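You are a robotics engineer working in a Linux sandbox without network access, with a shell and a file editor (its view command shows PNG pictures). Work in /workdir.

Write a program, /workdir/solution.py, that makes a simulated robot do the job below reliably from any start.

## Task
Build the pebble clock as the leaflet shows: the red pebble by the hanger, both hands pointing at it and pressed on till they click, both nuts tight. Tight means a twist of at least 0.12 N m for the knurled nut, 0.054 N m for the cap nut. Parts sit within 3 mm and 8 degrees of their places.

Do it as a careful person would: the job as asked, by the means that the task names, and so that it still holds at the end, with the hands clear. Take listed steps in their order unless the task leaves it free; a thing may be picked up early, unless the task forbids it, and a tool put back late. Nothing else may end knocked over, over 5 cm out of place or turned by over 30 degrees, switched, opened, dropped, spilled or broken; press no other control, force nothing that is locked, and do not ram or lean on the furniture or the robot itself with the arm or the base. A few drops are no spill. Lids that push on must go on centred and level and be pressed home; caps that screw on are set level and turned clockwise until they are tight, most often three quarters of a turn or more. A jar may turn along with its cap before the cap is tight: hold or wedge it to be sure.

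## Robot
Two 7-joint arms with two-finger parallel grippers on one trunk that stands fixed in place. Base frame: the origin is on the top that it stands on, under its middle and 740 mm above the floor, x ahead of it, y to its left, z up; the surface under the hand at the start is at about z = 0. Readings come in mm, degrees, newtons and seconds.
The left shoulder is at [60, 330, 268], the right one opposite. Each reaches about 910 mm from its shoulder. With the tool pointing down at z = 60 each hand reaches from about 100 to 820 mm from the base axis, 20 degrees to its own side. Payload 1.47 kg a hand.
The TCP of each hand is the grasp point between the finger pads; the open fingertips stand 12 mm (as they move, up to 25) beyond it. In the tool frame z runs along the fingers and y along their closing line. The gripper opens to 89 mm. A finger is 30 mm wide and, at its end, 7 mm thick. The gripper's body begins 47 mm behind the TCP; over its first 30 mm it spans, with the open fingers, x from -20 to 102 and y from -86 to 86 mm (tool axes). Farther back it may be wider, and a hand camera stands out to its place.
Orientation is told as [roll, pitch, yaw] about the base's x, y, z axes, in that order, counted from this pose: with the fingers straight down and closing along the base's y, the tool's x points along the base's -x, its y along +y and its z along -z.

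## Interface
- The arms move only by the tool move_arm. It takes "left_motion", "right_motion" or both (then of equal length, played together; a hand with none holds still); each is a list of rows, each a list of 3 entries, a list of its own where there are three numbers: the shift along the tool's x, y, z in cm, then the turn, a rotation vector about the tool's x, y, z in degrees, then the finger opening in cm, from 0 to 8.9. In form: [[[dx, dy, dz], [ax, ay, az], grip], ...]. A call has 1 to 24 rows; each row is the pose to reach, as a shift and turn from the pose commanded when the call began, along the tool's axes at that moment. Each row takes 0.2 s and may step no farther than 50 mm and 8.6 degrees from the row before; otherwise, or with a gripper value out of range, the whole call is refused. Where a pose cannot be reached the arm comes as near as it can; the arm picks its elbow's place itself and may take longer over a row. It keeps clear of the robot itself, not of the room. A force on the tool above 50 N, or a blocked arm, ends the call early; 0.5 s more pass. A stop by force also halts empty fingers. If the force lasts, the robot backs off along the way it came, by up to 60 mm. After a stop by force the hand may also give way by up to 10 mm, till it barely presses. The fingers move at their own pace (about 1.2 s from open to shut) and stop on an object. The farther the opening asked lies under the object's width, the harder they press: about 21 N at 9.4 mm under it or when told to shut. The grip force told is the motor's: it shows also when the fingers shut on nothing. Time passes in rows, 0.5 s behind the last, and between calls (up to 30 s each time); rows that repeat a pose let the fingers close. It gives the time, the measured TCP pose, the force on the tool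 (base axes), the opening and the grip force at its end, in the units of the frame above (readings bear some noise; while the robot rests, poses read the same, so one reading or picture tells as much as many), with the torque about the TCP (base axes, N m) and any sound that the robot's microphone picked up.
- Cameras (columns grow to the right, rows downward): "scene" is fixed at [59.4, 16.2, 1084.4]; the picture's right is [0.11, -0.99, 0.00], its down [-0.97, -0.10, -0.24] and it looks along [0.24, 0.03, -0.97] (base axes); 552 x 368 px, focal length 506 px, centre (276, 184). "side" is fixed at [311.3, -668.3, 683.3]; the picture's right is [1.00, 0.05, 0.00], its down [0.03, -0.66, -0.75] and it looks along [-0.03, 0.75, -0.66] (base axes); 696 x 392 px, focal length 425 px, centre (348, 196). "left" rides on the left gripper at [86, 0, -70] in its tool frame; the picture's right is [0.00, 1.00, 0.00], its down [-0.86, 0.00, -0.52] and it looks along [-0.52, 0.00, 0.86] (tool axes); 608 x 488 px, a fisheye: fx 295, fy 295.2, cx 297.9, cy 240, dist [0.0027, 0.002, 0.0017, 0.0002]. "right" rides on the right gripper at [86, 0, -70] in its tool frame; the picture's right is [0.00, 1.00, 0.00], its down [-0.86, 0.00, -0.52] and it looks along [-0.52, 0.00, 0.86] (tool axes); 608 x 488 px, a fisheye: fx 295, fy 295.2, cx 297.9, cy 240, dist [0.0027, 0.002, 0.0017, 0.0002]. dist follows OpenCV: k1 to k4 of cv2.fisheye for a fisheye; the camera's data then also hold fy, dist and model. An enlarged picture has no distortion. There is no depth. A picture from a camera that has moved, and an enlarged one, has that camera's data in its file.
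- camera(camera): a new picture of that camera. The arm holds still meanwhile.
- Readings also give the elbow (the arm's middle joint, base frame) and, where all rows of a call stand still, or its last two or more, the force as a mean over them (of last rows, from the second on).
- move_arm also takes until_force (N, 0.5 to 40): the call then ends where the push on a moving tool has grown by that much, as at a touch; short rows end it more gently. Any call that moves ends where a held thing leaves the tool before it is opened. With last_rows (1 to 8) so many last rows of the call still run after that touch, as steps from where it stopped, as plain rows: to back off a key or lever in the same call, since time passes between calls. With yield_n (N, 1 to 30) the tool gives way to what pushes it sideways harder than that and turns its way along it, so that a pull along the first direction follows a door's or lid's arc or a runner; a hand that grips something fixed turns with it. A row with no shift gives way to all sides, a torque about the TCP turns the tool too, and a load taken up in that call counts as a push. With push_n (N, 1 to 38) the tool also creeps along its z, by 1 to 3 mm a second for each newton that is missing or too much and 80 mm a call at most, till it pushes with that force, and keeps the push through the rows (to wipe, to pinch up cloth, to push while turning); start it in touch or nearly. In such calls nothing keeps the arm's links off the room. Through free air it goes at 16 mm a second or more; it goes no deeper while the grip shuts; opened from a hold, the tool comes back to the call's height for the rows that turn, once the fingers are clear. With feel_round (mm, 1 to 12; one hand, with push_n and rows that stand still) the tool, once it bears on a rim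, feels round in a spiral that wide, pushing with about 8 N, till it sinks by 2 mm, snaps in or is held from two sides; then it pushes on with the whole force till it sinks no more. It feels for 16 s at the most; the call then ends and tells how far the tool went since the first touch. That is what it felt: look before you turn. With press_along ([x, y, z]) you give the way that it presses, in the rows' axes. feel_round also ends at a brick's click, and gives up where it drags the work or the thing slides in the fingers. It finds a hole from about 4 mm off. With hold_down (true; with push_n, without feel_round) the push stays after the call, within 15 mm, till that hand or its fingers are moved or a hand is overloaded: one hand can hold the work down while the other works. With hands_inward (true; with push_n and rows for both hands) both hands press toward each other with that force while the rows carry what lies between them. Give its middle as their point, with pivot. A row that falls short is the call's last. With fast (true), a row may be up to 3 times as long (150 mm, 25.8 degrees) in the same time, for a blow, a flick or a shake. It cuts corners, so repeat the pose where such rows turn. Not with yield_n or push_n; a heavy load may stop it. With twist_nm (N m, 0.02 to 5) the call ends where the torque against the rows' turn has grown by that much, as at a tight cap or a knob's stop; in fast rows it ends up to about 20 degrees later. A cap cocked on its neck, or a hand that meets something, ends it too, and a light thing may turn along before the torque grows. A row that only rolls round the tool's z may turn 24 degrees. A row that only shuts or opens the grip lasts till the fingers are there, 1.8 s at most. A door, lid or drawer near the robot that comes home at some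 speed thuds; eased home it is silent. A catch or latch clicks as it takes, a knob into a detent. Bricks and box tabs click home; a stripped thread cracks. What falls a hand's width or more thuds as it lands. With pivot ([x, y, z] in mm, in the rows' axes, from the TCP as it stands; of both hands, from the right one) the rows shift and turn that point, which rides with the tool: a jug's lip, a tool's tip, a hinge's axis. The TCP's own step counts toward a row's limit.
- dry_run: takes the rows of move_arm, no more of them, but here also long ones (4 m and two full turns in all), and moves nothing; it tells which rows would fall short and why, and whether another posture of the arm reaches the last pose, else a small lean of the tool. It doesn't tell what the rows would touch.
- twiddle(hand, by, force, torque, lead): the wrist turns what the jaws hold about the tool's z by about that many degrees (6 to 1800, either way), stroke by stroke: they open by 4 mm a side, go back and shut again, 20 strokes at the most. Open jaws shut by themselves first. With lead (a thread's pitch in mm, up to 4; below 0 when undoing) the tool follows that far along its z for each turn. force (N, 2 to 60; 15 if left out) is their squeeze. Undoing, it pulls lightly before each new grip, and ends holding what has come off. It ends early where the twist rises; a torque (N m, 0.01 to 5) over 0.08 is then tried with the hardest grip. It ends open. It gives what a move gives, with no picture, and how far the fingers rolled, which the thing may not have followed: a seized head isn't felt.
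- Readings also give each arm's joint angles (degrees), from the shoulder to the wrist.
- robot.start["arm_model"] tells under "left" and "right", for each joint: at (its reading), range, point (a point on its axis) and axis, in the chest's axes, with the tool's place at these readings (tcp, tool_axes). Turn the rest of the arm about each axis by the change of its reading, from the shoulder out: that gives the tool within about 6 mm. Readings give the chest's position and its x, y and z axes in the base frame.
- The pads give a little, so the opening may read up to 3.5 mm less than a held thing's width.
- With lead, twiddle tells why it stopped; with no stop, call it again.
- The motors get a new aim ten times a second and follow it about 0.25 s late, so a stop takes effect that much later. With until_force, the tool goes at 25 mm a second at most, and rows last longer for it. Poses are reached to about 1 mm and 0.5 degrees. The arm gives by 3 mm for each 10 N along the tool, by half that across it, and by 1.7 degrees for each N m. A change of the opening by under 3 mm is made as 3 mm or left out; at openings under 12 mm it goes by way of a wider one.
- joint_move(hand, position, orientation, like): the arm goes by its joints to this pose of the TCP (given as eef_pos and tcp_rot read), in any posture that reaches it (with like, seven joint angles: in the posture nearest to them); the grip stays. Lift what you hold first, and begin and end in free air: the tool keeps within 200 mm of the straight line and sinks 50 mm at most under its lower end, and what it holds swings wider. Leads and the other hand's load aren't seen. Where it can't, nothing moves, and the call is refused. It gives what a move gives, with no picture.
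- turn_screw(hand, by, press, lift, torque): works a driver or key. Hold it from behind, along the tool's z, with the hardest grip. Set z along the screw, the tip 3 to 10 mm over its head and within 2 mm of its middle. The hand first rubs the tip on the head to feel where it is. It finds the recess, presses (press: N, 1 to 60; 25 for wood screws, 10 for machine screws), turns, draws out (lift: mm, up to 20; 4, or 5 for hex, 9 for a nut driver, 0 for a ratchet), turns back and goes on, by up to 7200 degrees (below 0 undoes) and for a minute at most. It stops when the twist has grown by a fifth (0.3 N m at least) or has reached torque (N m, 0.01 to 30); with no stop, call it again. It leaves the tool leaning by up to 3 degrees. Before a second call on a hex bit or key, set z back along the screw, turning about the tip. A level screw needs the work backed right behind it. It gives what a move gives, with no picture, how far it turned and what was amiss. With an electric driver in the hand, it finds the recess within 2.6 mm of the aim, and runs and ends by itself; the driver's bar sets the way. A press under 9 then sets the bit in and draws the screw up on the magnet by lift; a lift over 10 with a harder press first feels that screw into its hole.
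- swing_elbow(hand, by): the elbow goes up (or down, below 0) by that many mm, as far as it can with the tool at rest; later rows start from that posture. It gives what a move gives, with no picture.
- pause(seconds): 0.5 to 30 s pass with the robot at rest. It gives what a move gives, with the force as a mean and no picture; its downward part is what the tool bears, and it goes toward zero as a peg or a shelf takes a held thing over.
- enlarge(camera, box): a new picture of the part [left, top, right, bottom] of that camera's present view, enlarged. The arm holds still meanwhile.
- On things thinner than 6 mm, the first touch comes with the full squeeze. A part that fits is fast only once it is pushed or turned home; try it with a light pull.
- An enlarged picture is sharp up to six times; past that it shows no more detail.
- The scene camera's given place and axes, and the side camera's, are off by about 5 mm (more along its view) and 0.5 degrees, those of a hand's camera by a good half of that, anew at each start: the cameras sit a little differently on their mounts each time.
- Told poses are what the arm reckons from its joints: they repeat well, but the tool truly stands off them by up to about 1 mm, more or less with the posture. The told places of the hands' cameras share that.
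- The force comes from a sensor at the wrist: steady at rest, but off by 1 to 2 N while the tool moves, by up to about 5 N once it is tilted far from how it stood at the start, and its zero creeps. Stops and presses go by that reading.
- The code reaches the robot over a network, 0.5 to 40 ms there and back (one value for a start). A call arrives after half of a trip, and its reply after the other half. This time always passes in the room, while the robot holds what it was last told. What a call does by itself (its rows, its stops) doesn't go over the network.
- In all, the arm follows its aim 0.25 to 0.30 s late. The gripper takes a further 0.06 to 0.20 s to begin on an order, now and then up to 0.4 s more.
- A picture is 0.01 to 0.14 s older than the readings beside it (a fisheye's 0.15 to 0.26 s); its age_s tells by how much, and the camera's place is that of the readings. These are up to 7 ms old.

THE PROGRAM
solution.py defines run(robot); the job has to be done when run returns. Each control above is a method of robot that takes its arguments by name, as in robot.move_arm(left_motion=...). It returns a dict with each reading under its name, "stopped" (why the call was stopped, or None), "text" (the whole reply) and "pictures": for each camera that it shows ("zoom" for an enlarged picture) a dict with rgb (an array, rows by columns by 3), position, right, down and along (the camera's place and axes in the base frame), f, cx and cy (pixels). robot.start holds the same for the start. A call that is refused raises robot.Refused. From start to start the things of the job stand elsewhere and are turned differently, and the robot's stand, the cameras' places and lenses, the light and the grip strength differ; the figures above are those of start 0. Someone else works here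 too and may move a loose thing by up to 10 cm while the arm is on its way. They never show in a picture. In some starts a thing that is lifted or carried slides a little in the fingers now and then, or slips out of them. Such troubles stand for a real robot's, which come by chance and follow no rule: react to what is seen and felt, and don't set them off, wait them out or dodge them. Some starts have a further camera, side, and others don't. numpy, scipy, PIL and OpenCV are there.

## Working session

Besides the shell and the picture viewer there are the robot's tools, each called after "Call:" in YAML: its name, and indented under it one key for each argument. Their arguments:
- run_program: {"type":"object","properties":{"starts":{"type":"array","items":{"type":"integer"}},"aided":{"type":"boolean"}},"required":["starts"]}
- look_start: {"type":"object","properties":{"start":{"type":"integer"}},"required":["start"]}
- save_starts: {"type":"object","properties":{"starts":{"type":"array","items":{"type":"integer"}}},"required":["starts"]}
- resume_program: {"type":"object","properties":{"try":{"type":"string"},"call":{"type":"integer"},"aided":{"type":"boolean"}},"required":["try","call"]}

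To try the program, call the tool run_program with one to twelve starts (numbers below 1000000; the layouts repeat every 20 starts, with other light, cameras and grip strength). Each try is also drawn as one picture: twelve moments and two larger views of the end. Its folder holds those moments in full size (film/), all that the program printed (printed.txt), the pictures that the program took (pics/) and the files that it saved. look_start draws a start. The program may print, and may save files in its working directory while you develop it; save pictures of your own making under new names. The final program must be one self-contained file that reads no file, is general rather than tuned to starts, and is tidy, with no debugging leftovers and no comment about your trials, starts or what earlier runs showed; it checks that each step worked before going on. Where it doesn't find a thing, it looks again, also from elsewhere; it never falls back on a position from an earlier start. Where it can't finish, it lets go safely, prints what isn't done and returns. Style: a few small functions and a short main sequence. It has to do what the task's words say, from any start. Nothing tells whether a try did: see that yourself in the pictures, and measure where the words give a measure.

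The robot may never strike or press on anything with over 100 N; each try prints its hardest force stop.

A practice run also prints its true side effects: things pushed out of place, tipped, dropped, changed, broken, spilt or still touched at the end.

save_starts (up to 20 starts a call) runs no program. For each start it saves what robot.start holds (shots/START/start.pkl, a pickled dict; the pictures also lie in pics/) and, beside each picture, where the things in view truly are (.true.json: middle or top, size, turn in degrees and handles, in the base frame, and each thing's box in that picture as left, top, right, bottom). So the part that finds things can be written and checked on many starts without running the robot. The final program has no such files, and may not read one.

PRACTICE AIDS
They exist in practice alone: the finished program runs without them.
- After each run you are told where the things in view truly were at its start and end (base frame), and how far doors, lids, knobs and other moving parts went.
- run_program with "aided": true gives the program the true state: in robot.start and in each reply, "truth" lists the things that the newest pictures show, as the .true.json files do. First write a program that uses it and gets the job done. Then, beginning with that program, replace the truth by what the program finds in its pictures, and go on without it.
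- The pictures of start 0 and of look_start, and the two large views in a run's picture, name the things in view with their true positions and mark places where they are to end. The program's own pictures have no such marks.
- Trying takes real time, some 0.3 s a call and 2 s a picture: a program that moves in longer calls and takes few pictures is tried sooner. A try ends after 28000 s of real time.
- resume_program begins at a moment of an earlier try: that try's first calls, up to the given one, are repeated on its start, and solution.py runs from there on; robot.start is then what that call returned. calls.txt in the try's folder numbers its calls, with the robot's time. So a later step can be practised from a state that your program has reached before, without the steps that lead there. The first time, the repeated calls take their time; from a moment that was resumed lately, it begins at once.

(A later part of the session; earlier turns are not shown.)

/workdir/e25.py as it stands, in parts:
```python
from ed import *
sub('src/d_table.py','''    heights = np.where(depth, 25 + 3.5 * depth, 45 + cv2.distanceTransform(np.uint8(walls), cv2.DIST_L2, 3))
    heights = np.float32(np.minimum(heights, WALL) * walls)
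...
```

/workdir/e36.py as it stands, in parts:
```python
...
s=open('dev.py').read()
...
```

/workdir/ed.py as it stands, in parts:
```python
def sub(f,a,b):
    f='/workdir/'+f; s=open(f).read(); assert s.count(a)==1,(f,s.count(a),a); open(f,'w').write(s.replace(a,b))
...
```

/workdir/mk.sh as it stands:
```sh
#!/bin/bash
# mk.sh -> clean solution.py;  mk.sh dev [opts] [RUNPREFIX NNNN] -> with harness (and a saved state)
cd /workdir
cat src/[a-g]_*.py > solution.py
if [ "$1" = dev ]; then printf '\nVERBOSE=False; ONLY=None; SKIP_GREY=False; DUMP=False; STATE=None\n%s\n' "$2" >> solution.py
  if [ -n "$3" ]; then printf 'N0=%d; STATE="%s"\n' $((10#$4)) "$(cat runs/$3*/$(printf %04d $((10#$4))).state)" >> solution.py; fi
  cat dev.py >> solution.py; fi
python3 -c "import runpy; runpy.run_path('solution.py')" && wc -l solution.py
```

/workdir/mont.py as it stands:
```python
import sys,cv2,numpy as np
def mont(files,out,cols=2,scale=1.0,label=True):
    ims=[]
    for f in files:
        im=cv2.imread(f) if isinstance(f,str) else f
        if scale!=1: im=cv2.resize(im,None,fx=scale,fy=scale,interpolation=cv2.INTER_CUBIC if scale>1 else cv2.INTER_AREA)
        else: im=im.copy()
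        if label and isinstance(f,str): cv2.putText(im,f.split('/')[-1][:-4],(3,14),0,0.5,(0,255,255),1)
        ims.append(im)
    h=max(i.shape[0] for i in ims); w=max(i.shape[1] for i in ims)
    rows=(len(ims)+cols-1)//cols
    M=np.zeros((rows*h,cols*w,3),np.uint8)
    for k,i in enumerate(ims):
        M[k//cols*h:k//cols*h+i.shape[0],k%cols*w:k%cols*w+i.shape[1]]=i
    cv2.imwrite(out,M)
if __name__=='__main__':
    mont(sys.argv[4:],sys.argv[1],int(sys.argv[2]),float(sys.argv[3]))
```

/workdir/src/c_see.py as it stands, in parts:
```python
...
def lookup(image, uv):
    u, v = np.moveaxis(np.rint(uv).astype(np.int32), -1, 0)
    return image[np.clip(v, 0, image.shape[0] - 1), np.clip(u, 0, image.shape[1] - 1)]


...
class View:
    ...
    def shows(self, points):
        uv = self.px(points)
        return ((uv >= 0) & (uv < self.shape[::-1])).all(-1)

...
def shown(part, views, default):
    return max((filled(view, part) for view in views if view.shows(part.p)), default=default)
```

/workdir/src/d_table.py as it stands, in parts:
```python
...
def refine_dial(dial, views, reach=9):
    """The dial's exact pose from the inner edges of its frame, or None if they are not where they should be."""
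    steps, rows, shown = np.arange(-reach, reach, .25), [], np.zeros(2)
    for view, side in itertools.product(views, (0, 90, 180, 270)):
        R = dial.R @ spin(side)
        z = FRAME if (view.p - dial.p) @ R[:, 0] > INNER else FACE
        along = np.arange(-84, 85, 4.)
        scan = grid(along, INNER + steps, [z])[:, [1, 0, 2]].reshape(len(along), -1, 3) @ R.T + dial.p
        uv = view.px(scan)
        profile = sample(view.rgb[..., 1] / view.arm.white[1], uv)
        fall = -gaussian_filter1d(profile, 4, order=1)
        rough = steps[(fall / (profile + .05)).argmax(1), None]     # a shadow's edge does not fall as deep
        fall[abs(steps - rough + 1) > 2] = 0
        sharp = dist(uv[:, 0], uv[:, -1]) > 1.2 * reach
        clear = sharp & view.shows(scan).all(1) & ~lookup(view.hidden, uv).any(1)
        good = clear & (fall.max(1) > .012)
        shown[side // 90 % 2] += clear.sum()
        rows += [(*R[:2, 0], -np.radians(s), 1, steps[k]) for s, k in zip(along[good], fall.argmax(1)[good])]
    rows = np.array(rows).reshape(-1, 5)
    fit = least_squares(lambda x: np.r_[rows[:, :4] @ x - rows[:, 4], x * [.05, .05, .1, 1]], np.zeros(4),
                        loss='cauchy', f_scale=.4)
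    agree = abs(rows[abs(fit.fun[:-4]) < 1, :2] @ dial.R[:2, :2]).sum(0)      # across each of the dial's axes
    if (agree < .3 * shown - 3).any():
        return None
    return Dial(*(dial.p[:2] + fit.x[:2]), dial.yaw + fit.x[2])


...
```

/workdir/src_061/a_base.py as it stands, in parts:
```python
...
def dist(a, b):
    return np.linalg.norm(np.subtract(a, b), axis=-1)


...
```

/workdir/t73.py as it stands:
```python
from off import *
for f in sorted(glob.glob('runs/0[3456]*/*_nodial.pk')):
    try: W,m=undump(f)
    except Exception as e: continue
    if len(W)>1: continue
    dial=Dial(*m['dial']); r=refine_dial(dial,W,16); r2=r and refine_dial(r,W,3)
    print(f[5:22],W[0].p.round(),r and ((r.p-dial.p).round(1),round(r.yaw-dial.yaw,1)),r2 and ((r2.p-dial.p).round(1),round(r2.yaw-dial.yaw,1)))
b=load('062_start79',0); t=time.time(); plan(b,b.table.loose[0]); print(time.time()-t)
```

View /tmp/m.png

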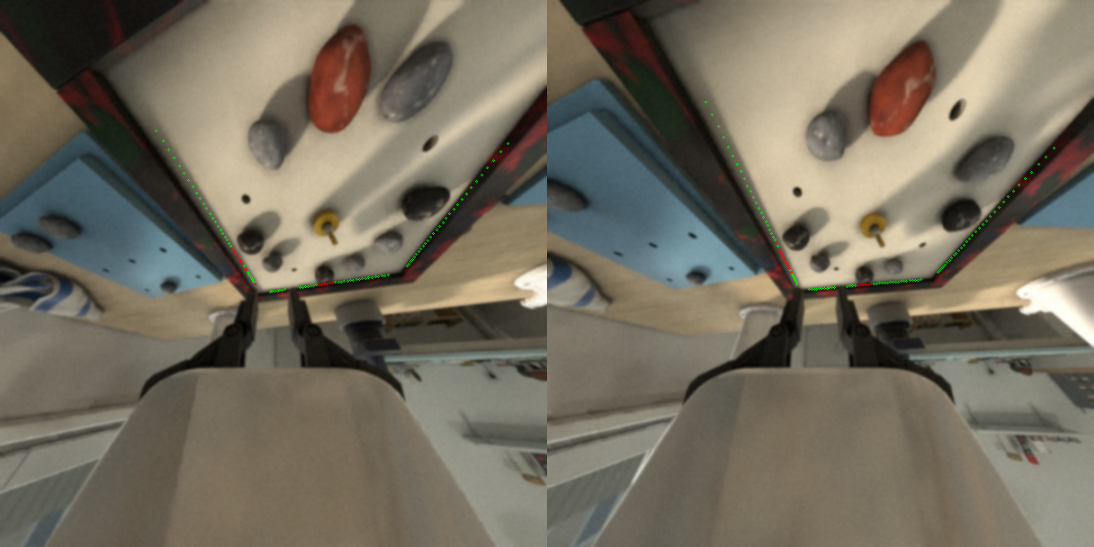

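```bash
cd /workdir; python3 - <<'E'
from ed import *
sub('src/d_table.py','''        sharp = dist(uv[:, 0], uv[:, -1]) > 1.2 * reach
        clear = sharp & view.shows(scan).all(1) & ~lookup(view.hidden, uv).any(1)
''','''        clear = view.shows(scan).all(1) & ~lookup(view.hidden, uv).any(1)
''')
sub('src/d_table.py','''        shown[side // 90 % 2] += clear.sum()
''','''        shown[side // 90 % 2] += (clear & (dist(uv[:, 0], uv[:, -1]) > 1.2 * reach)).sum()     # far edges may blur
''')
E
python3 t73.py | cut -c1-150; diff -r src src_061
```

```text
039_start0/0204_n [246. 144. 176.] (array([ 0.3, -0.5,  0. ]), np.float64(0.0)) (array([ 0.4, -0.5,  0. ]), np.float64(0.0))
039_start0/0880_n [371.  96. 142.] (array([5.5, 5. , 0. ]), np.float64(0.1)) (array([6. , 4.9, 0. ]), np.float64(0.0))
042_start0/0519_n [395. 108. 184.] (array([ 0.3, -0.2,  0. ]), np.float64(-0.2)) (array([ 0.4, -0. ,  0. ]), np.float64(-0.2))
042_start0/0578_n [373. 110. 153.] (array([5.5, 4.8, 0. ]), np.float64(-0.0)) (array([6.1, 4.8, 0. ]), np.float64(-0.1))
042_start0/0592_n [370. 103. 141.] (array([5.6, 4.9, 0. ]), np.float64(0.0)) (array([6. , 4.9, 0. ]), np.float64(-0.0))
042_start0/0624_n [397. 110. 183.] (array([-0.1, -1.2,  0. ]), np.float64(-0.2)) (array([ 0. , -1.1,  0. ]), np.float64(-0.2))
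042_start0/0814_n [403. 105. 183.] (array([-0.2, -0.6,  0. ]), np.float64(-0.1)) (array([-0.1, -0.4,  0. ]), np.float64(-0.1))
042_start0/0912_n [410. 101. 184.] (array([ 0. , -0.5,  0. ]), np.float64(-0.1)) (array([ 0.2, -0.4,  0. ]), np.float64(-0.1))
042_start0/0991_n [407. 104. 183.] (array([ 0.1, -0.3,  0. ]), np.float64(-0.1)) (array([ 0.4, -0.2,  0. ]), np.float64(-0.0))
042_start0/1080_n [397. 110. 183.] (array([-1. , -0.6,  0. ]), np.float64(-0.2)) (array([-0.8, -0.5,  0. ]), np.float64(-0.2))
042_start0/1140_n [401. 107. 183.] (array([ 0.1, -0.8,  0. ]), np.float64(-0.1)) (array([ 0.2, -0.6,  0. ]), np.float64(-0.1))
042_start0/1200_n [403. 104. 183.] (array([-0. , -1.7,  0. ]), np.float64(0.0)) (array([ 0.2, -1.5,  0. ]), np.float64(0.0))
046_start79/0511_ [363. -52.  96.] (array([0.2, 1. , 0. ]), np.float64(0.2)) (array([0.4, 1. , 0. ]), np.float64(0.1))
062_start79/0620_ [362. -54.  96.] (array([-1.9,  2.6,  0. ]), np.float64(0.2)) (array([-1.3,  2. ,  0. ]), np.float64(0.1))
   grey p [264. 304.  30.] t0 r yaw -117 lean 0 off 0.0 dep 7.2 hold 4.8 seat [279.  66.  61.] t0 [23.1] 
3.921257257461548
diff -r src/d_table.py src_061/d_table.py
55,56c55
<         uv = view.px(scan)
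<         profile = sample(view.rgb[..., 1] / view.arm.white[1], uv)
---
>         profile = sample(view.rgb[..., 1] / view.arm.white[1], view.px(scan))
60c59
<         clear = view.shows(scan).all(1) & ~lookup(view.hidden, uv).any(1)
---
>         clear = view.shows(scan).all(1) & ~lookup(view.hidden, view.px(scan)).any(1)
62c61
<         shown[side // 90 % 2] += (clear & (dist(uv[:, 0], uv[:, -1]) > 1.2 * reach)).sum()     # far edges may blur
---
>         shown[side // 90 % 2] += clear.sum()
```

```bash
cd /workdir; ./mk.sh; cp solution.py solution_063.py; cp -r src src_063; grep -n "open(\|pickle\|truth\|print(" solution.py; python3 -m pyflakes solution.py 2>&1 | head; awk 'length>130' solution.py | wc -l
```

```text
1691 solution.py
1670:                print('While clearing the hands:', trouble)
1672:        print('Not done: ' + ', '.join(undone) if undone else 'The clock is built.')
1687:            print('Looking again:', trouble)
python3.13: No module named pyflakes
0
```

Call:
run_program:
  starts: [224,225,226,227,228,229,230,231,232,233,234,235]

```text
start 224: the program ran to its end; ended at 1538 s after 788 calls; force stops 0; side effects: none; picture: runs/063_start224/film.png
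truly, at the start (base frame, mm): clock dial middle [306.0, 75.0, 33.0], turned -90.0 degrees; pegged pebble middle [349.0, -200.0, 24.0], turned -152.0 degrees; pegged pebble middle [265.0, 365.0, 23.0], turned 84.0 degrees; pegged pebble middle [263.0, 309.0, 23.0], turned -157.0 degrees; pegged pebble middle [349.0, -260.0, 24.0], turned 14.0 degrees; pegged pebble middle [262.0, 253.0, 23.0], turned 41.0 degrees; pegged pebble middle [321.0, 363.0, 23.0], turned -131.0 degrees; pegged pebble middle [425.0, -62.0, 10.0], turned -48.0 degrees; pegged pebble middle [319.0, 307.0, 23.0], turned -138.0 degrees; pegged pebble middle [318.0, 251.0, 23.0], turned 127.0 degrees; pegged pebble middle [476.0, -228.0, 14.0], turned -66.0 degrees; pegged pebble middle [377.0, 362.0, 23.0], turned 175.0 degrees; pegged pebble middle [375.0, 306.0, 23.0], turned -179.0 degrees; knurled nut middle [290.0, -208.0, 18.0], turned 90.0 degrees; hour hand middle [300.0, -94.0, 5.0], turned 85.0 degrees; minute hand middle [205.0, -355.0, 5.0], turned 95.0 degrees
truly, at the end (base frame, mm): clock dial middle [304.0, 73.0, 33.0], turned -89.0 degrees; pegged pebble middle [358.0, 75.0, 38.0], turned 180.0 degrees; pegged pebble middle [232.0, 39.0, 37.0], turned 24.0 degrees; pegged pebble middle [256.0, 132.0, 37.0], turned -158.0 degrees; pegged pebble middle [290.0, 6.0, 38.0], turned 14.0 degrees; pegged pebble middle [349.0, 39.0, 37.0], turned 44.0 degrees; pegged pebble middle [324.0, 14.0, 37.0], turned -102.0 degrees; pegged pebble middle [222.0, 73.0, 38.0], turned 10.0 degrees; pegged pebble middle [349.0, 108.0, 37.0], turned -152.0 degrees; pegged pebble middle [256.0, 15.0, 37.0], turned 130.0 degrees; pegged pebble middle [289.0, 142.0, 38.0], turned -66.0 degrees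; pegged pebble middle [323.0, 133.0, 37.0], turned -109.0 degrees; pegged pebble middle [231.0, 107.0, 37.0], turned 166.0 degrees; knurled nut middle [290.0, 73.0, 38.0], turned 74.0 degrees; hour hand middle [305.0, 73.0, 48.0], turned -90.0 degrees; minute hand middle [313.0, 73.0, 57.0], turned -91.0 degrees
The clock is built.

start 225: the program ran to its end; ended at 1594 s after 859 calls; force stops 0; side effects: none; picture: runs/063_start225/film.png
truly, at the start (base frame, mm): clock dial middle [326.0, 55.0, 33.0], turned -85.0 degrees; pegged pebble middle [349.0, -200.0, 24.0], turned -152.0 degrees; pegged pebble middle [264.0, 366.0, 23.0], turned 85.0 degrees; pegged pebble middle [264.0, 310.0, 23.0], turned -155.0 degrees; pegged pebble middle [349.0, -260.0, 24.0], turned 14.0 degrees; pegged pebble middle [264.0, 254.0, 23.0], turned 43.0 degrees; pegged pebble middle [320.0, 366.0, 23.0], turned -129.0 degrees; pegged pebble middle [444.0, -192.0, 14.0], turned -139.0 degrees; pegged pebble middle [320.0, 310.0, 23.0], turned -136.0 degrees; pegged pebble middle [320.0, 254.0, 23.0], turned 129.0 degrees; pegged pebble middle [496.0, -234.0, 14.0], turned -3.0 degrees; pegged pebble middle [376.0, 366.0, 23.0], turned 177.0 degrees; pegged pebble middle [376.0, 310.0, 23.0], turned -177.0 degrees; knurled nut middle [290.0, -208.0, 18.0], turned 90.0 degrees; hour hand middle [215.0, -104.0, 5.0], turned -80.0 degrees; minute hand middle [230.0, -367.0, 5.0], turned 173.0 degrees
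truly, at the end (base frame, mm): clock dial middle [324.0, 54.0, 33.0], turned -85.0 degrees; pegged pebble middle [378.0, 59.0, 38.0], turned -165.0 degrees; pegged pebble middle [366.0, 91.0, 37.0], turned 55.0 degrees; pegged pebble middle [271.0, 109.0, 37.0], turned -156.0 degrees; pegged pebble middle [315.0, -15.0, 38.0], turned 29.0 degrees; pegged pebble middle [255.0, 14.0, 37.0], turned 43.0 degrees; pegged pebble middle [371.0, 24.0, 37.0], turned -153.0 degrees; pegged pebble middle [304.0, 121.0, 38.0], turned -141.0 degrees; pegged pebble middle [248.0, 82.0, 37.0], turned -143.0 degrees; pegged pebble middle [348.0, -3.0, 37.0], turned 130.0 degrees; pegged pebble middle [242.0, 47.0, 38.0], turned -158.0 degrees; pegged pebble middle [339.0, 114.0, 37.0], turned 125.0 degrees; pegged pebble middle [280.0, -9.0, 37.0], turned -132.0 degrees; knurled nut middle [310.0, 52.0, 38.0], turned 88.0 degrees; hour hand middle [325.0, 54.0, 48.0], turned -84.0 degrees; minute hand middle [333.0, 54.0, 57.0], turned -86.0 degrees
The clock is built.

start 226: the program ran to its end; ended at 1424 s after 744 calls; force stops 0; side effects: none; picture: runs/063_start226/film.png
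truly, at the start (base frame, mm): clock dial middle [332.0, 36.0, 33.0], turned -100.0 degrees; pegged pebble middle [342.0, -208.0, 24.0], turned -141.0 degrees; pegged pebble middle [264.0, 366.0, 23.0], turned 85.0 degrees; pegged pebble middle [264.0, 310.0, 23.0], turned -155.0 degrees; pegged pebble middle [354.0, -267.0, 24.0], turned 26.0 degrees; pegged pebble middle [264.0, 254.0, 23.0], turned 43.0 degrees; pegged pebble middle [320.0, 366.0, 23.0], turned -129.0 degrees; pegged pebble middle [404.0, -138.0, 22.0], turned -125.0 degrees; pegged pebble middle [320.0, 310.0, 23.0], turned -136.0 degrees; pegged pebble middle [320.0, 254.0, 23.0], turned 129.0 degrees; pegged pebble middle [409.0, -255.0, 24.0], turned -86.0 degrees; pegged pebble middle [376.0, 366.0, 23.0], turned 177.0 degrees; pegged pebble middle [376.0, 310.0, 23.0], turned -177.0 degrees; knurled nut middle [285.0, -228.0, 18.0], turned 102.0 degrees; hour hand middle [103.0, -77.0, 5.0], turned 23.0 degrees; minute hand middle [202.0, -336.0, 9.0], turned 70.0 degrees
truly, at the end (base frame, mm): clock dial middle [332.0, 36.0, 33.0], turned -100.0 degrees; pegged pebble middle [385.0, 27.0, 38.0], turned -80.0 degrees; pegged pebble middle [274.0, -13.0, 37.0], turned 94.0 degrees; pegged pebble middle [293.0, 103.0, 37.0], turned -157.0 degrees; pegged pebble middle [306.0, -28.0, 38.0], turned 9.0 degrees; pegged pebble middle [254.0, 14.0, 37.0], turned 52.0 degrees; pegged pebble middle [341.0, -25.0, 37.0], turned -135.0 degrees; pegged pebble middle [251.0, 50.0, 38.0], turned -141.0 degrees; pegged pebble middle [381.0, 63.0, 37.0], turned -135.0 degrees; pegged pebble middle [370.0, -5.0, 37.0], turned 128.0 degrees; pegged pebble middle [329.0, 106.0, 38.0], turned -86.0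 degrees; pegged pebble middle [361.0, 91.0, 37.0], turned 103.0 degrees; pegged pebble middle [264.0, 82.0, 37.0], turned -166.0 degrees; knurled nut middle [317.0, 38.0, 38.0], turned 93.0 degrees; hour hand middle [332.0, 36.0, 48.0], turned -99.0 degrees; minute hand middle [340.0, 34.0, 57.0], turned -101.0 degrees
The clock is built.

start 227: the program ran to its end; ended at 1844 s after 985 calls; force stops 0; side effects: none; picture: runs/063_start227/film.png
truly, at the start (base frame, mm): clock dial middle [281.0, -6.0, 33.0], turned -10.0 degrees; pegged pebble middle [287.0, -149.0, 11.0], turned 21.0 degrees; pegged pebble middle [214.0, 316.0, 23.0], turned 85.0 degrees; pegged pebble middle [214.0, 260.0, 23.0], turned -155.0 degrees; pegged pebble middle [299.0, -310.0, 24.0], turned 14.0 degrees; pegged pebble middle [214.0, 204.0, 23.0], turned 43.0 degrees; pegged pebble middle [270.0, 316.0, 23.0], turned -129.0 degrees; pegged pebble middle [413.0, -211.0, 14.0], turned 98.0 degrees; pegged pebble middle [270.0, 260.0, 23.0], turned -136.0 degrees; pegged pebble middle [270.0, 204.0, 23.0], turned 129.0 degrees; pegged pebble middle [411.0, -320.0, 14.0], turned -143.0 degrees; pegged pebble middle [326.0, 316.0, 23.0], turned 177.0 degrees; pegged pebble middle [326.0, 260.0, 23.0], turned -177.0 degrees; knurled nut middle [240.0, -258.0, 18.0], turned 90.0 degrees; hour hand middle [169.0, -209.0, 13.0], turned -65.0 degrees; minute hand middle [62.0, -188.0, 5.0], turned -48.0 degrees
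truly, at the end (base frame, mm): clock dial middle [281.0, -7.0, 33.0], turned -10.0 degrees; pegged pebble middle [289.0, 46.0, 38.0], turned -171.0 degrees; pegged pebble middle [226.0, 21.0, 37.0], turned -83.0 degrees; pegged pebble middle [330.0, -65.0, 37.0], turned -83.0 degrees; pegged pebble middle [210.0, -10.0, 38.0], turned 26.0 degrees; pegged pebble middle [235.0, -74.0, 37.0], turned 44.0 degrees; pegged pebble middle [214.0, -46.0, 37.0], turned -128.0 degrees; pegged pebble middle [267.0, -89.0, 38.0], turned 144.0 degrees; pegged pebble middle [341.0, 3.0, 37.0], turned -135.0 degrees; pegged pebble middle [255.0, 42.0, 37.0], turned 129.0 degrees; pegged pebble middle [345.0, -33.0, 38.0], turned -158.0 degrees; pegged pebble middle [303.0, -85.0, 37.0], turned 117.0 degrees; pegged pebble middle [321.0, 31.0, 37.0], turned 109.0 degrees; knurled nut middle [278.0, -22.0, 38.0], turned 45.0 degrees; hour hand middle [281.0, -7.0, 48.0], turned -9.0 degrees; minute hand middle [282.0, 1.0, 57.0], turned -10.0 degrees
Looking again: the knurled nut is no longer where it was
Looking again: the red pebble is no longer where it was
The clock is built.

start 228: the program ran to its end; ended at 1565 s after 820 calls; force stops 0; side effects: none; picture: runs/063_start228/film.png
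truly, at the start (base frame, mm): clock dial middle [336.0, 56.0, 33.0], turned -91.0 degrees; pegged pebble middle [334.0, -202.0, 24.0], turned -157.0 degrees; pegged pebble middle [264.0, 366.0, 23.0], turned 85.0 degrees; pegged pebble middle [264.0, 310.0, 23.0], turned -155.0 degrees; pegged pebble middle [329.0, -262.0, 24.0], turned 9.0 degrees; pegged pebble middle [264.0, 254.0, 23.0], turned 43.0 degrees; pegged pebble middle [320.0, 366.0, 23.0], turned -129.0 degrees; pegged pebble middle [474.0, -202.0, 14.0], turned 71.0 degrees; pegged pebble middle [320.0, 310.0, 23.0], turned -136.0 degrees; pegged pebble middle [320.0, 254.0, 23.0], turned 129.0 degrees; pegged pebble middle [505.0, -254.0, 14.0], turned -173.0 degrees; pegged pebble middle [376.0, 366.0, 23.0], turned 177.0 degrees; pegged pebble middle [376.0, 310.0, 23.0], turned -177.0 degrees; knurled nut middle [274.0, -205.0, 18.0], turned 85.0 degrees; hour hand middle [254.0, -121.0, 9.0], turned 42.0 degrees; minute hand middle [191.0, -333.0, 9.0], turned 135.0 degrees
truly, at the end (base frame, mm): clock dial middle [336.0, 57.0, 33.0], turned -91.0 degrees; pegged pebble middle [389.0, 57.0, 38.0], turned -128.0 degrees; pegged pebble middle [381.0, 90.0, 37.0], turned 56.0 degrees; pegged pebble middle [289.0, 117.0, 37.0], turned -156.0 degrees; pegged pebble middle [252.0, 59.0, 38.0], turned 10.0 degrees; pegged pebble middle [261.0, 24.0, 37.0], turned 48.0 degrees; pegged pebble middle [263.0, 93.0, 37.0], turned -156.0 degrees; pegged pebble middle [321.0, -11.0, 38.0], turned 117.0 degrees; pegged pebble middle [286.0, -1.0, 37.0], turned -151.0 degrees; pegged pebble middle [355.0, -1.0, 37.0], turned 130.0 degrees; pegged pebble middle [323.0, 126.0, 38.0], turned -159.0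 degrees; pegged pebble middle [379.0, 24.0, 37.0], turned -152.0 degrees; pegged pebble middle [356.0, 116.0, 37.0], turned -164.0 degrees; knurled nut middle [321.0, 58.0, 38.0], turned 87.0 degrees; hour hand middle [336.0, 58.0, 48.0], turned -90.0 degrees; minute hand middle [344.0, 58.0, 57.0], turned -88.0 degrees
The clock is built.

start 229: the program ran to its end; ended at 1437 s after 762 calls; force stops 0; side effects: none; picture: runs/063_start229/film.png
truly, at the start (base frame, mm): clock dial middle [341.0, 37.0, 33.0], turned -91.0 degrees; pegged pebble middle [349.0, -200.0, 24.0], turned -152.0 degrees; pegged pebble middle [264.0, 366.0, 23.0], turned 85.0 degrees; pegged pebble middle [264.0, 310.0, 23.0], turned -155.0 degrees; pegged pebble middle [349.0, -260.0, 24.0], turned 14.0 degrees; pegged pebble middle [264.0, 254.0, 23.0], turned 43.0 degrees; pegged pebble middle [320.0, 366.0, 23.0], turned -129.0 degrees; pegged pebble middle [421.0, -158.0, 22.0], turned 92.0 degrees; pegged pebble middle [320.0, 310.0, 23.0], turned -136.0 degrees; pegged pebble middle [320.0, 254.0, 23.0], turned 129.0 degrees; pegged pebble middle [457.0, -240.0, 14.0], turned 17.0 degrees; pegged pebble middle [376.0, 366.0, 23.0], turned 177.0 degrees; pegged pebble middle [376.0, 310.0, 23.0], turned -177.0 degrees; knurled nut middle [290.0, -208.0, 18.0], turned 90.0 degrees; hour hand middle [241.0, -125.0, 10.0], turned -17.0 degrees; minute hand middle [290.0, -396.0, 5.0], turned -93.0 degrees
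truly, at the end (base frame, mm): clock dial middle [341.0, 36.0, 33.0], turned -91.0 degrees; pegged pebble middle [394.0, 35.0, 38.0], turned -153.0 degrees; pegged pebble middle [293.0, 95.0, 37.0], turned 145.0 degrees; pegged pebble middle [385.0, 1.0, 37.0], turned -82.0 degrees; pegged pebble middle [259.0, 36.0, 38.0], turned 13.0 degrees; pegged pebble middle [269.0, 70.0, 37.0], turned 50.0 degrees; pegged pebble middle [361.0, 94.0, 37.0], turned -115.0 degrees; pegged pebble middle [327.0, -33.0, 38.0], turned 91.0 degrees; pegged pebble middle [386.0, 70.0, 37.0], turned -129.0 degrees; pegged pebble middle [292.0, -22.0, 37.0], turned 132.0 degrees; pegged pebble middle [328.0, 105.0, 38.0], turned -43.0 degrees; pegged pebble middle [361.0, -23.0, 37.0], turned 177.0 degrees; pegged pebble middle [268.0, 3.0, 37.0], turned -132.0 degrees; knurled nut middle [327.0, 36.0, 38.0], turned 94.0 degrees; hour hand middle [342.0, 36.0, 48.0], turned -91.0 degrees; minute hand middle [350.0, 36.0, 57.0], turned -90.0 degrees
The clock is built.

start 230: the program ran to its end; ended at 1504 s after 779 calls; force stops 0; side effects: none; picture: runs/063_start230/film.png
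truly, at the start (base frame, mm): clock dial middle [296.0, 48.0, 33.0], turned -92.0 degrees; pegged pebble middle [358.0, -221.0, 24.0], turned -157.0 degrees; pegged pebble middle [264.0, 366.0, 23.0], turned 85.0 degrees; pegged pebble middle [264.0, 310.0, 23.0], turned -155.0 degrees; pegged pebble middle [353.0, -280.0, 24.0], turned 9.0 degrees; pegged pebble middle [264.0, 254.0, 23.0], turned 43.0 degrees; pegged pebble middle [320.0, 366.0, 23.0], turned -129.0 degrees; pegged pebble middle [401.0, -106.0, 14.0], turned 96.0 degrees; pegged pebble middle [320.0, 310.0, 23.0], turned -136.0 degrees; pegged pebble middle [320.0, 254.0, 23.0], turned 129.0 degrees; pegged pebble middle [456.0, -306.0, 14.0], turned 55.0 degrees; pegged pebble middle [376.0, 366.0, 23.0], turned 177.0 degrees; pegged pebble middle [376.0, 310.0, 23.0], turned -177.0 degrees; knurled nut middle [298.0, -224.0, 18.0], turned 86.0 degrees; hour hand middle [203.0, -142.0, 6.0], turned 95.0 degrees; minute hand middle [226.0, -307.0, 13.0], turned -81.0 degrees
truly, at the end (base frame, mm): clock dial middle [294.0, 46.0, 33.0], turned -92.0 degrees; pegged pebble middle [348.0, 45.0, 38.0], turned 175.0 degrees; pegged pebble middle [223.0, 83.0, 37.0], turned 15.0 degrees; pegged pebble middle [312.0, -14.0, 37.0], turned 145.0 degrees; pegged pebble middle [212.0, 50.0, 38.0], turned 9.0 degrees; pegged pebble middle [337.0, 10.0, 37.0], turned 51.0 degrees; pegged pebble middle [249.0, 107.0, 37.0], turned -130.0 degrees; pegged pebble middle [277.0, -21.0, 38.0], turned 96.0 degrees; pegged pebble middle [340.0, 78.0, 37.0], turned -135.0 degrees; pegged pebble middle [244.0, -10.0, 37.0], turned 129.0 degrees; pegged pebble middle [283.0, 114.0, 38.0], turned 25.0 degrees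; pegged pebble middle [220.0, 15.0, 37.0], turned -139.0 degrees; pegged pebble middle [317.0, 104.0, 37.0], turned 119.0 degrees; knurled nut middle [280.0, 47.0, 38.0], turned 76.0 degrees; hour hand middle [295.0, 46.0, 48.0], turned -92.0 degrees; minute hand middle [303.0, 46.0, 57.0], turned -91.0 degrees
The clock is built.

start 231: the program ran to its end; ended at 1797 s after 944 calls; force stops 0; side effects: none; picture: runs/063_start231/film.png
truly, at the start (base frame, mm): clock dial middle [270.0, 40.0, 33.0], turned 82.0 degrees; pegged pebble middle [349.0, -200.0, 24.0], turned -152.0 degrees; pegged pebble middle [264.0, 366.0, 23.0], turned 85.0 degrees; pegged pebble middle [264.0, 310.0, 23.0], turned -155.0 degrees; pegged pebble middle [308.0, -249.0, 22.0], turned -17.0 degrees; pegged pebble middle [264.0, 254.0, 23.0], turned 43.0 degrees; pegged pebble middle [320.0, 366.0, 23.0], turned -129.0 degrees; pegged pebble middle [461.0, -214.0, 14.0], turned -148.0 degrees; pegged pebble middle [320.0, 310.0, 23.0], turned -136.0 degrees; pegged pebble middle [320.0, 254.0, 23.0], turned 129.0 degrees; pegged pebble middle [478.0, -269.0, 14.0], turned 93.0 degrees; pegged pebble middle [376.0, 366.0, 23.0], turned 177.0 degrees; pegged pebble middle [376.0, 310.0, 23.0], turned -177.0 degrees; knurled nut middle [290.0, -208.0, 18.0], turned 90.0 degrees; hour hand middle [239.0, -130.0, 10.0], turned 108.0 degrees; minute hand middle [180.0, -375.0, 5.0], turned 39.0 degrees
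truly, at the end (base frame, mm): clock dial middle [267.0, 39.0, 33.0], turned 81.0 degrees; pegged pebble middle [215.0, 48.0, 38.0], turned 169.0 degrees; pegged pebble middle [230.0, 80.0, 37.0], turned 138.0 degrees; pegged pebble middle [335.0, -6.0, 37.0], turned -128.0 degrees; pegged pebble middle [349.0, 27.0, 38.0], turned -17.0 degrees; pegged pebble middle [346.0, 61.0, 37.0], turned 45.0 degrees; pegged pebble middle [307.0, -26.0, 37.0], turned 171.0 degrees; pegged pebble middle [293.0, 104.0, 38.0], turned -147.0 degrees; pegged pebble middle [239.0, -16.0, 37.0], turned -137.0 degrees; pegged pebble middle [258.0, 100.0, 37.0], turned 137.0 degrees; pegged pebble middle [271.0, -31.0, 38.0], turned 94.0 degrees; pegged pebble middle [324.0, 89.0, 37.0], turned -170.0 degrees; pegged pebble middle [218.0, 13.0, 37.0], turned -177.0 degrees; knurled nut middle [282.0, 36.0, 38.0], turned 74.0 degrees; hour hand middle [267.0, 39.0, 48.0], turned 81.0 degrees; minute hand middle [259.0, 40.0, 57.0], turned 82.0 degrees
Looking again: the part slipped out of the fingers
Looking again: the cap nut is not in the fingers
The clock is built.

start 232: the program ran to its end; ended at 1475 s after 773 calls; force stops 0; side effects: none; picture: runs/063_start232/film.png
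truly, at the start (base frame, mm): clock dial middle [307.0, 40.0, 33.0], turned -89.0 degrees; pegged pebble middle [350.0, -200.0, 24.0], turned -152.0 degrees; pegged pebble middle [264.0, 366.0, 23.0], turned 85.0 degrees; pegged pebble middle [264.0, 310.0, 23.0], turned -155.0 degrees; pegged pebble middle [350.0, -260.0, 24.0], turned 14.0 degrees; pegged pebble middle [264.0, 254.0, 23.0], turned 43.0 degrees; pegged pebble middle [320.0, 366.0, 23.0], turned -129.0 degrees; pegged pebble middle [398.0, -146.0, 22.0], turned -104.0 degrees; pegged pebble middle [320.0, 310.0, 23.0], turned -136.0 degrees; pegged pebble middle [320.0, 254.0, 23.0], turned 129.0 degrees; pegged pebble middle [454.0, -225.0, 14.0], turned -64.0 degrees; pegged pebble middle [376.0, 366.0, 23.0], turned 177.0 degrees; pegged pebble middle [376.0, 310.0, 23.0], turned -177.0 degrees; knurled nut middle [290.0, -208.0, 18.0], turned 90.0 degrees; hour hand middle [237.0, -116.0, 5.0], turned 69.0 degrees; minute hand middle [341.0, -368.0, 5.0], turned 157.0 degrees
truly, at the end (base frame, mm): clock dial middle [306.0, 40.0, 33.0], turned -89.0 degrees; pegged pebble middle [359.0, 40.0, 38.0], turned -124.0 degrees; pegged pebble middle [352.0, 6.0, 37.0], turned 95.0 degrees; pegged pebble middle [257.0, 98.0, 37.0], turned -156.0 degrees; pegged pebble middle [293.0, -28.0, 38.0], turned 14.0 degrees; pegged pebble middle [351.0, 74.0, 37.0], turned 44.0 degrees; pegged pebble middle [325.0, 99.0, 37.0], turned -84.0 degrees; pegged pebble middle [291.0, 109.0, 38.0], turned -90.0 degrees; pegged pebble middle [233.0, 73.0, 37.0], turned -161.0 degrees; pegged pebble middle [259.0, -19.0, 37.0], turned 131.0 degrees; pegged pebble middle [224.0, 39.0, 38.0], turned -64.0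 degrees; pegged pebble middle [234.0, 5.0, 37.0], turned -153.0 degrees; pegged pebble middle [327.0, -18.0, 37.0], turned 170.0 degrees; knurled nut middle [292.0, 40.0, 38.0], turned 89.0 degrees; hour hand middle [307.0, 40.0, 48.0], turned -89.0 degrees; minute hand middle [315.0, 41.0, 57.0], turned -87.0 degrees
The clock is built.

start 233: the program ran to its end; ended at 1452 s after 769 calls; force stops 0; side effects: none; picture: runs/063_start233/film.png
truly, at the start (base frame, mm): clock dial middle [294.0, 50.0, 33.0], turned -87.0 degrees; pegged pebble middle [372.0, -209.0, 24.0], turned -147.0 degrees; pegged pebble middle [264.0, 366.0, 23.0], turned 85.0 degrees; pegged pebble middle [264.0, 310.0, 23.0], turned -155.0 degrees; pegged pebble middle [377.0, -269.0, 24.0], turned 19.0 degrees; pegged pebble middle [264.0, 254.0, 23.0], turned 43.0 degrees; pegged pebble middle [320.0, 366.0, 23.0], turned -129.0 degrees; pegged pebble middle [423.0, -110.0, 14.0], turned 2.0 degrees; pegged pebble middle [320.0, 310.0, 23.0], turned -136.0 degrees; pegged pebble middle [320.0, 254.0, 23.0], turned 129.0 degrees; pegged pebble middle [434.0, -263.0, 24.0], turned -92.0 degrees; pegged pebble middle [376.0, 366.0, 23.0], turned 177.0 degrees; pegged pebble middle [376.0, 310.0, 23.0], turned -177.0 degrees; knurled nut middle [313.0, -223.0, 18.0], turned 95.0 degrees; hour hand middle [108.0, -129.0, 5.0], turned 154.0 degrees; minute hand middle [175.0, -240.0, 5.0], turned 34.0 degrees
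truly, at the end (base frame, mm): clock dial middle [294.0, 49.0, 33.0], turned -87.0 degrees; pegged pebble middle [347.0, 52.0, 38.0], turned -161.0 degrees; pegged pebble middle [243.0, 105.0, 37.0], turned 85.0 degrees; pegged pebble middle [337.0, 85.0, 37.0], turned -155.0 degrees; pegged pebble middle [283.0, -20.0, 38.0], turned 19.0 degrees; pegged pebble middle [223.0, 11.0, 37.0], turned 44.0 degrees; pegged pebble middle [340.0, 17.0, 37.0], turned -144.0 degrees; pegged pebble middle [211.0, 44.0, 38.0], turned 1.0 degrees; pegged pebble middle [249.0, -13.0, 37.0], turned -105.0 degrees; pegged pebble middle [219.0, 79.0, 37.0], turned 128.0 degrees; pegged pebble middle [276.0, 117.0, 38.0], turned -45.0 degrees; pegged pebble middle [310.0, 108.0, 37.0], turned 119.0 degrees; pegged pebble middle [317.0, -8.0, 37.0], turned -177.0 degrees; knurled nut middle [279.0, 48.0, 38.0], turned 96.0 degrees; hour hand middle [295.0, 49.0, 48.0], turned -87.0 degrees; minute hand middle [303.0, 50.0, 57.0], turned -86.0 degrees
The clock is built.

start 234: the program ran to its end; ended at 1527 s after 803 calls; force stops 0; side effects: none; picture: runs/063_start234/film.png
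truly, at the start (base frame, mm): clock dial middle [326.0, 30.0, 33.0], turned 8.0 degrees; pegged pebble middle [349.0, -200.0, 24.0], turned -152.0 degrees; pegged pebble middle [264.0, 366.0, 23.0], turned 85.0 degrees; pegged pebble middle [264.0, 310.0, 23.0], turned -155.0 degrees; pegged pebble middle [349.0, -260.0, 24.0], turned 14.0 degrees; pegged pebble middle [264.0, 254.0, 23.0], turned 43.0 degrees; pegged pebble middle [320.0, 366.0, 23.0], turned -129.0 degrees; pegged pebble middle [465.0, -180.0, 14.0], turned -19.0 degrees; pegged pebble middle [320.0, 310.0, 23.0], turned -136.0 degrees; pegged pebble middle [320.0, 254.0, 23.0], turned 129.0 degrees; pegged pebble middle [446.0, -267.0, 14.0], turned -90.0 degrees; pegged pebble middle [376.0, 366.0, 23.0], turned 177.0 degrees; pegged pebble middle [376.0, 310.0, 23.0], turned -177.0 degrees; knurled nut middle [290.0, -208.0, 18.0], turned 90.0 degrees; hour hand middle [242.0, -160.0, 13.0], turned -1.0 degrees; minute hand middle [268.0, -430.0, 5.0], turned -173.0 degrees
truly, at the end (base frame, mm): clock dial middle [325.0, 30.0, 33.0], turned 8.0 degrees; pegged pebble middle [316.0, 83.0, 38.0], turned -137.0 degrees; pegged pebble middle [285.0, 69.0, 37.0], turned 100.0 degrees; pegged pebble middle [301.0, -47.0, 37.0], turned -156.0 degrees; pegged pebble middle [258.0, 6.0, 38.0], turned 15.0 degrees; pegged pebble middle [390.0, -10.0, 37.0], turned 48.0 degrees; pegged pebble middle [379.0, 58.0, 37.0], turned -104.0 degrees; pegged pebble middle [394.0, 26.0, 38.0], turned -49.0 degrees; pegged pebble middle [274.0, -26.0, 37.0], turned -135.0 degrees; pegged pebble middle [352.0, 80.0, 37.0], turned 115.0 degrees; pegged pebble middle [337.0, -51.0, 38.0], turned -30.0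 degrees; pegged pebble middle [264.0, 42.0, 37.0], turned 116.0 degrees; pegged pebble middle [369.0, -37.0, 37.0], turned 168.0 degrees; knurled nut middle [327.0, 16.0, 38.0], turned 78.0 degrees; hour hand middle [324.0, 31.0, 48.0], turned 9.0 degrees; minute hand middle [324.0, 39.0, 57.0], turned 8.0 degrees
Looking again: the part slipped out of the fingers
The clock is built.

start 235: the program ran to its end; ended at 1518 s after 787 calls; force stops 0; side effects: none; picture: runs/063_start235/film.png
truly, at the start (base frame, mm): clock dial middle [317.0, 50.0, 33.0], turned -88.0 degrees; pegged pebble middle [260.0, -123.0, 14.0], turned 41.0 degrees; pegged pebble middle [264.0, 366.0, 23.0], turned 85.0 degrees; pegged pebble middle [264.0, 310.0, 23.0], turned -155.0 degrees; pegged pebble middle [344.0, -275.0, 24.0], turned 16.0 degrees; pegged pebble middle [264.0, 254.0, 23.0], turned 43.0 degrees; pegged pebble middle [320.0, 366.0, 23.0], turned -129.0 degrees; pegged pebble middle [438.0, -163.0, 14.0], turned -158.0 degrees; pegged pebble middle [320.0, 310.0, 23.0], turned -136.0 degrees; pegged pebble middle [320.0, 254.0, 23.0], turned 129.0 degrees; pegged pebble middle [483.0, -250.0, 14.0], turned -47.0 degrees; pegged pebble middle [376.0, 366.0, 23.0], turned 177.0 degrees; pegged pebble middle [376.0, 310.0, 23.0], turned -177.0 degrees; knurled nut middle [283.0, -225.0, 18.0], turned 92.0 degrees; hour hand middle [158.0, -108.0, 5.0], turned 116.0 degrees; minute hand middle [203.0, -361.0, 10.0], turned -10.0 degrees
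truly, at the end (base frame, mm): clock dial middle [317.0, 51.0, 33.0], turned -88.0 degrees; pegged pebble middle [370.0, 53.0, 38.0], turned 2.0 degrees; pegged pebble middle [360.0, 87.0, 37.0], turned 70.0 degrees; pegged pebble middle [266.0, 108.0, 37.0], turned -81.0 degrees; pegged pebble middle [304.0, -17.0, 38.0], turned 18.0 degrees; pegged pebble middle [362.0, 18.0, 37.0], turned 51.0 degrees; pegged pebble middle [334.0, 111.0, 37.0], turned -130.0 degrees; pegged pebble middle [235.0, 48.0, 38.0], turned 161.0 degrees; pegged pebble middle [242.0, 82.0, 37.0], turned -128.0 degrees; pegged pebble middle [270.0, -9.0, 37.0], turned 131.0 degrees; pegged pebble middle [300.0, 118.0, 38.0], turned -48.0 degrees; pegged pebble middle [245.0, 15.0, 37.0], turned 176.0 degrees; pegged pebble middle [339.0, -6.0, 37.0], turned 169.0 degrees; knurled nut middle [302.0, 51.0, 38.0], turned 77.0 degrees; hour hand middle [317.0, 51.0, 48.0], turned -87.0 degrees; minute hand middle [325.0, 52.0, 57.0], turned -88.0 degrees
The clock is built.
```

```bash
cd /workdir; cat > t75.py <<'E'
import glob,cv2,sys,numpy as np
from mont import mont
ims=[]
for d in sorted(glob.glob('runs/%s_start*'%sys.argv[1])):
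    Z=sorted(glob.glob(d+'/pics/*_zoom.png'),key=lambda s:int(s.split('/')[-1].split('_')[0]))
    im=cv2.resize(cv2.imread(Z[-9]),(300,300)); cv2.putText(im,d.split('start')[1],(5,22),0,.7,(0,0,255),2); ims.append(im)
mont(ims,'/tmp/m.png',4,1)
E
python3 t75.py 063; grep -c . runs/063_start231/calls.txt; cat runs/063_start231/printed.txt
```

```text
944
Looking again: the part slipped out of the fingers
Looking again: the cap nut is not in the fingers
The clock is built.
```

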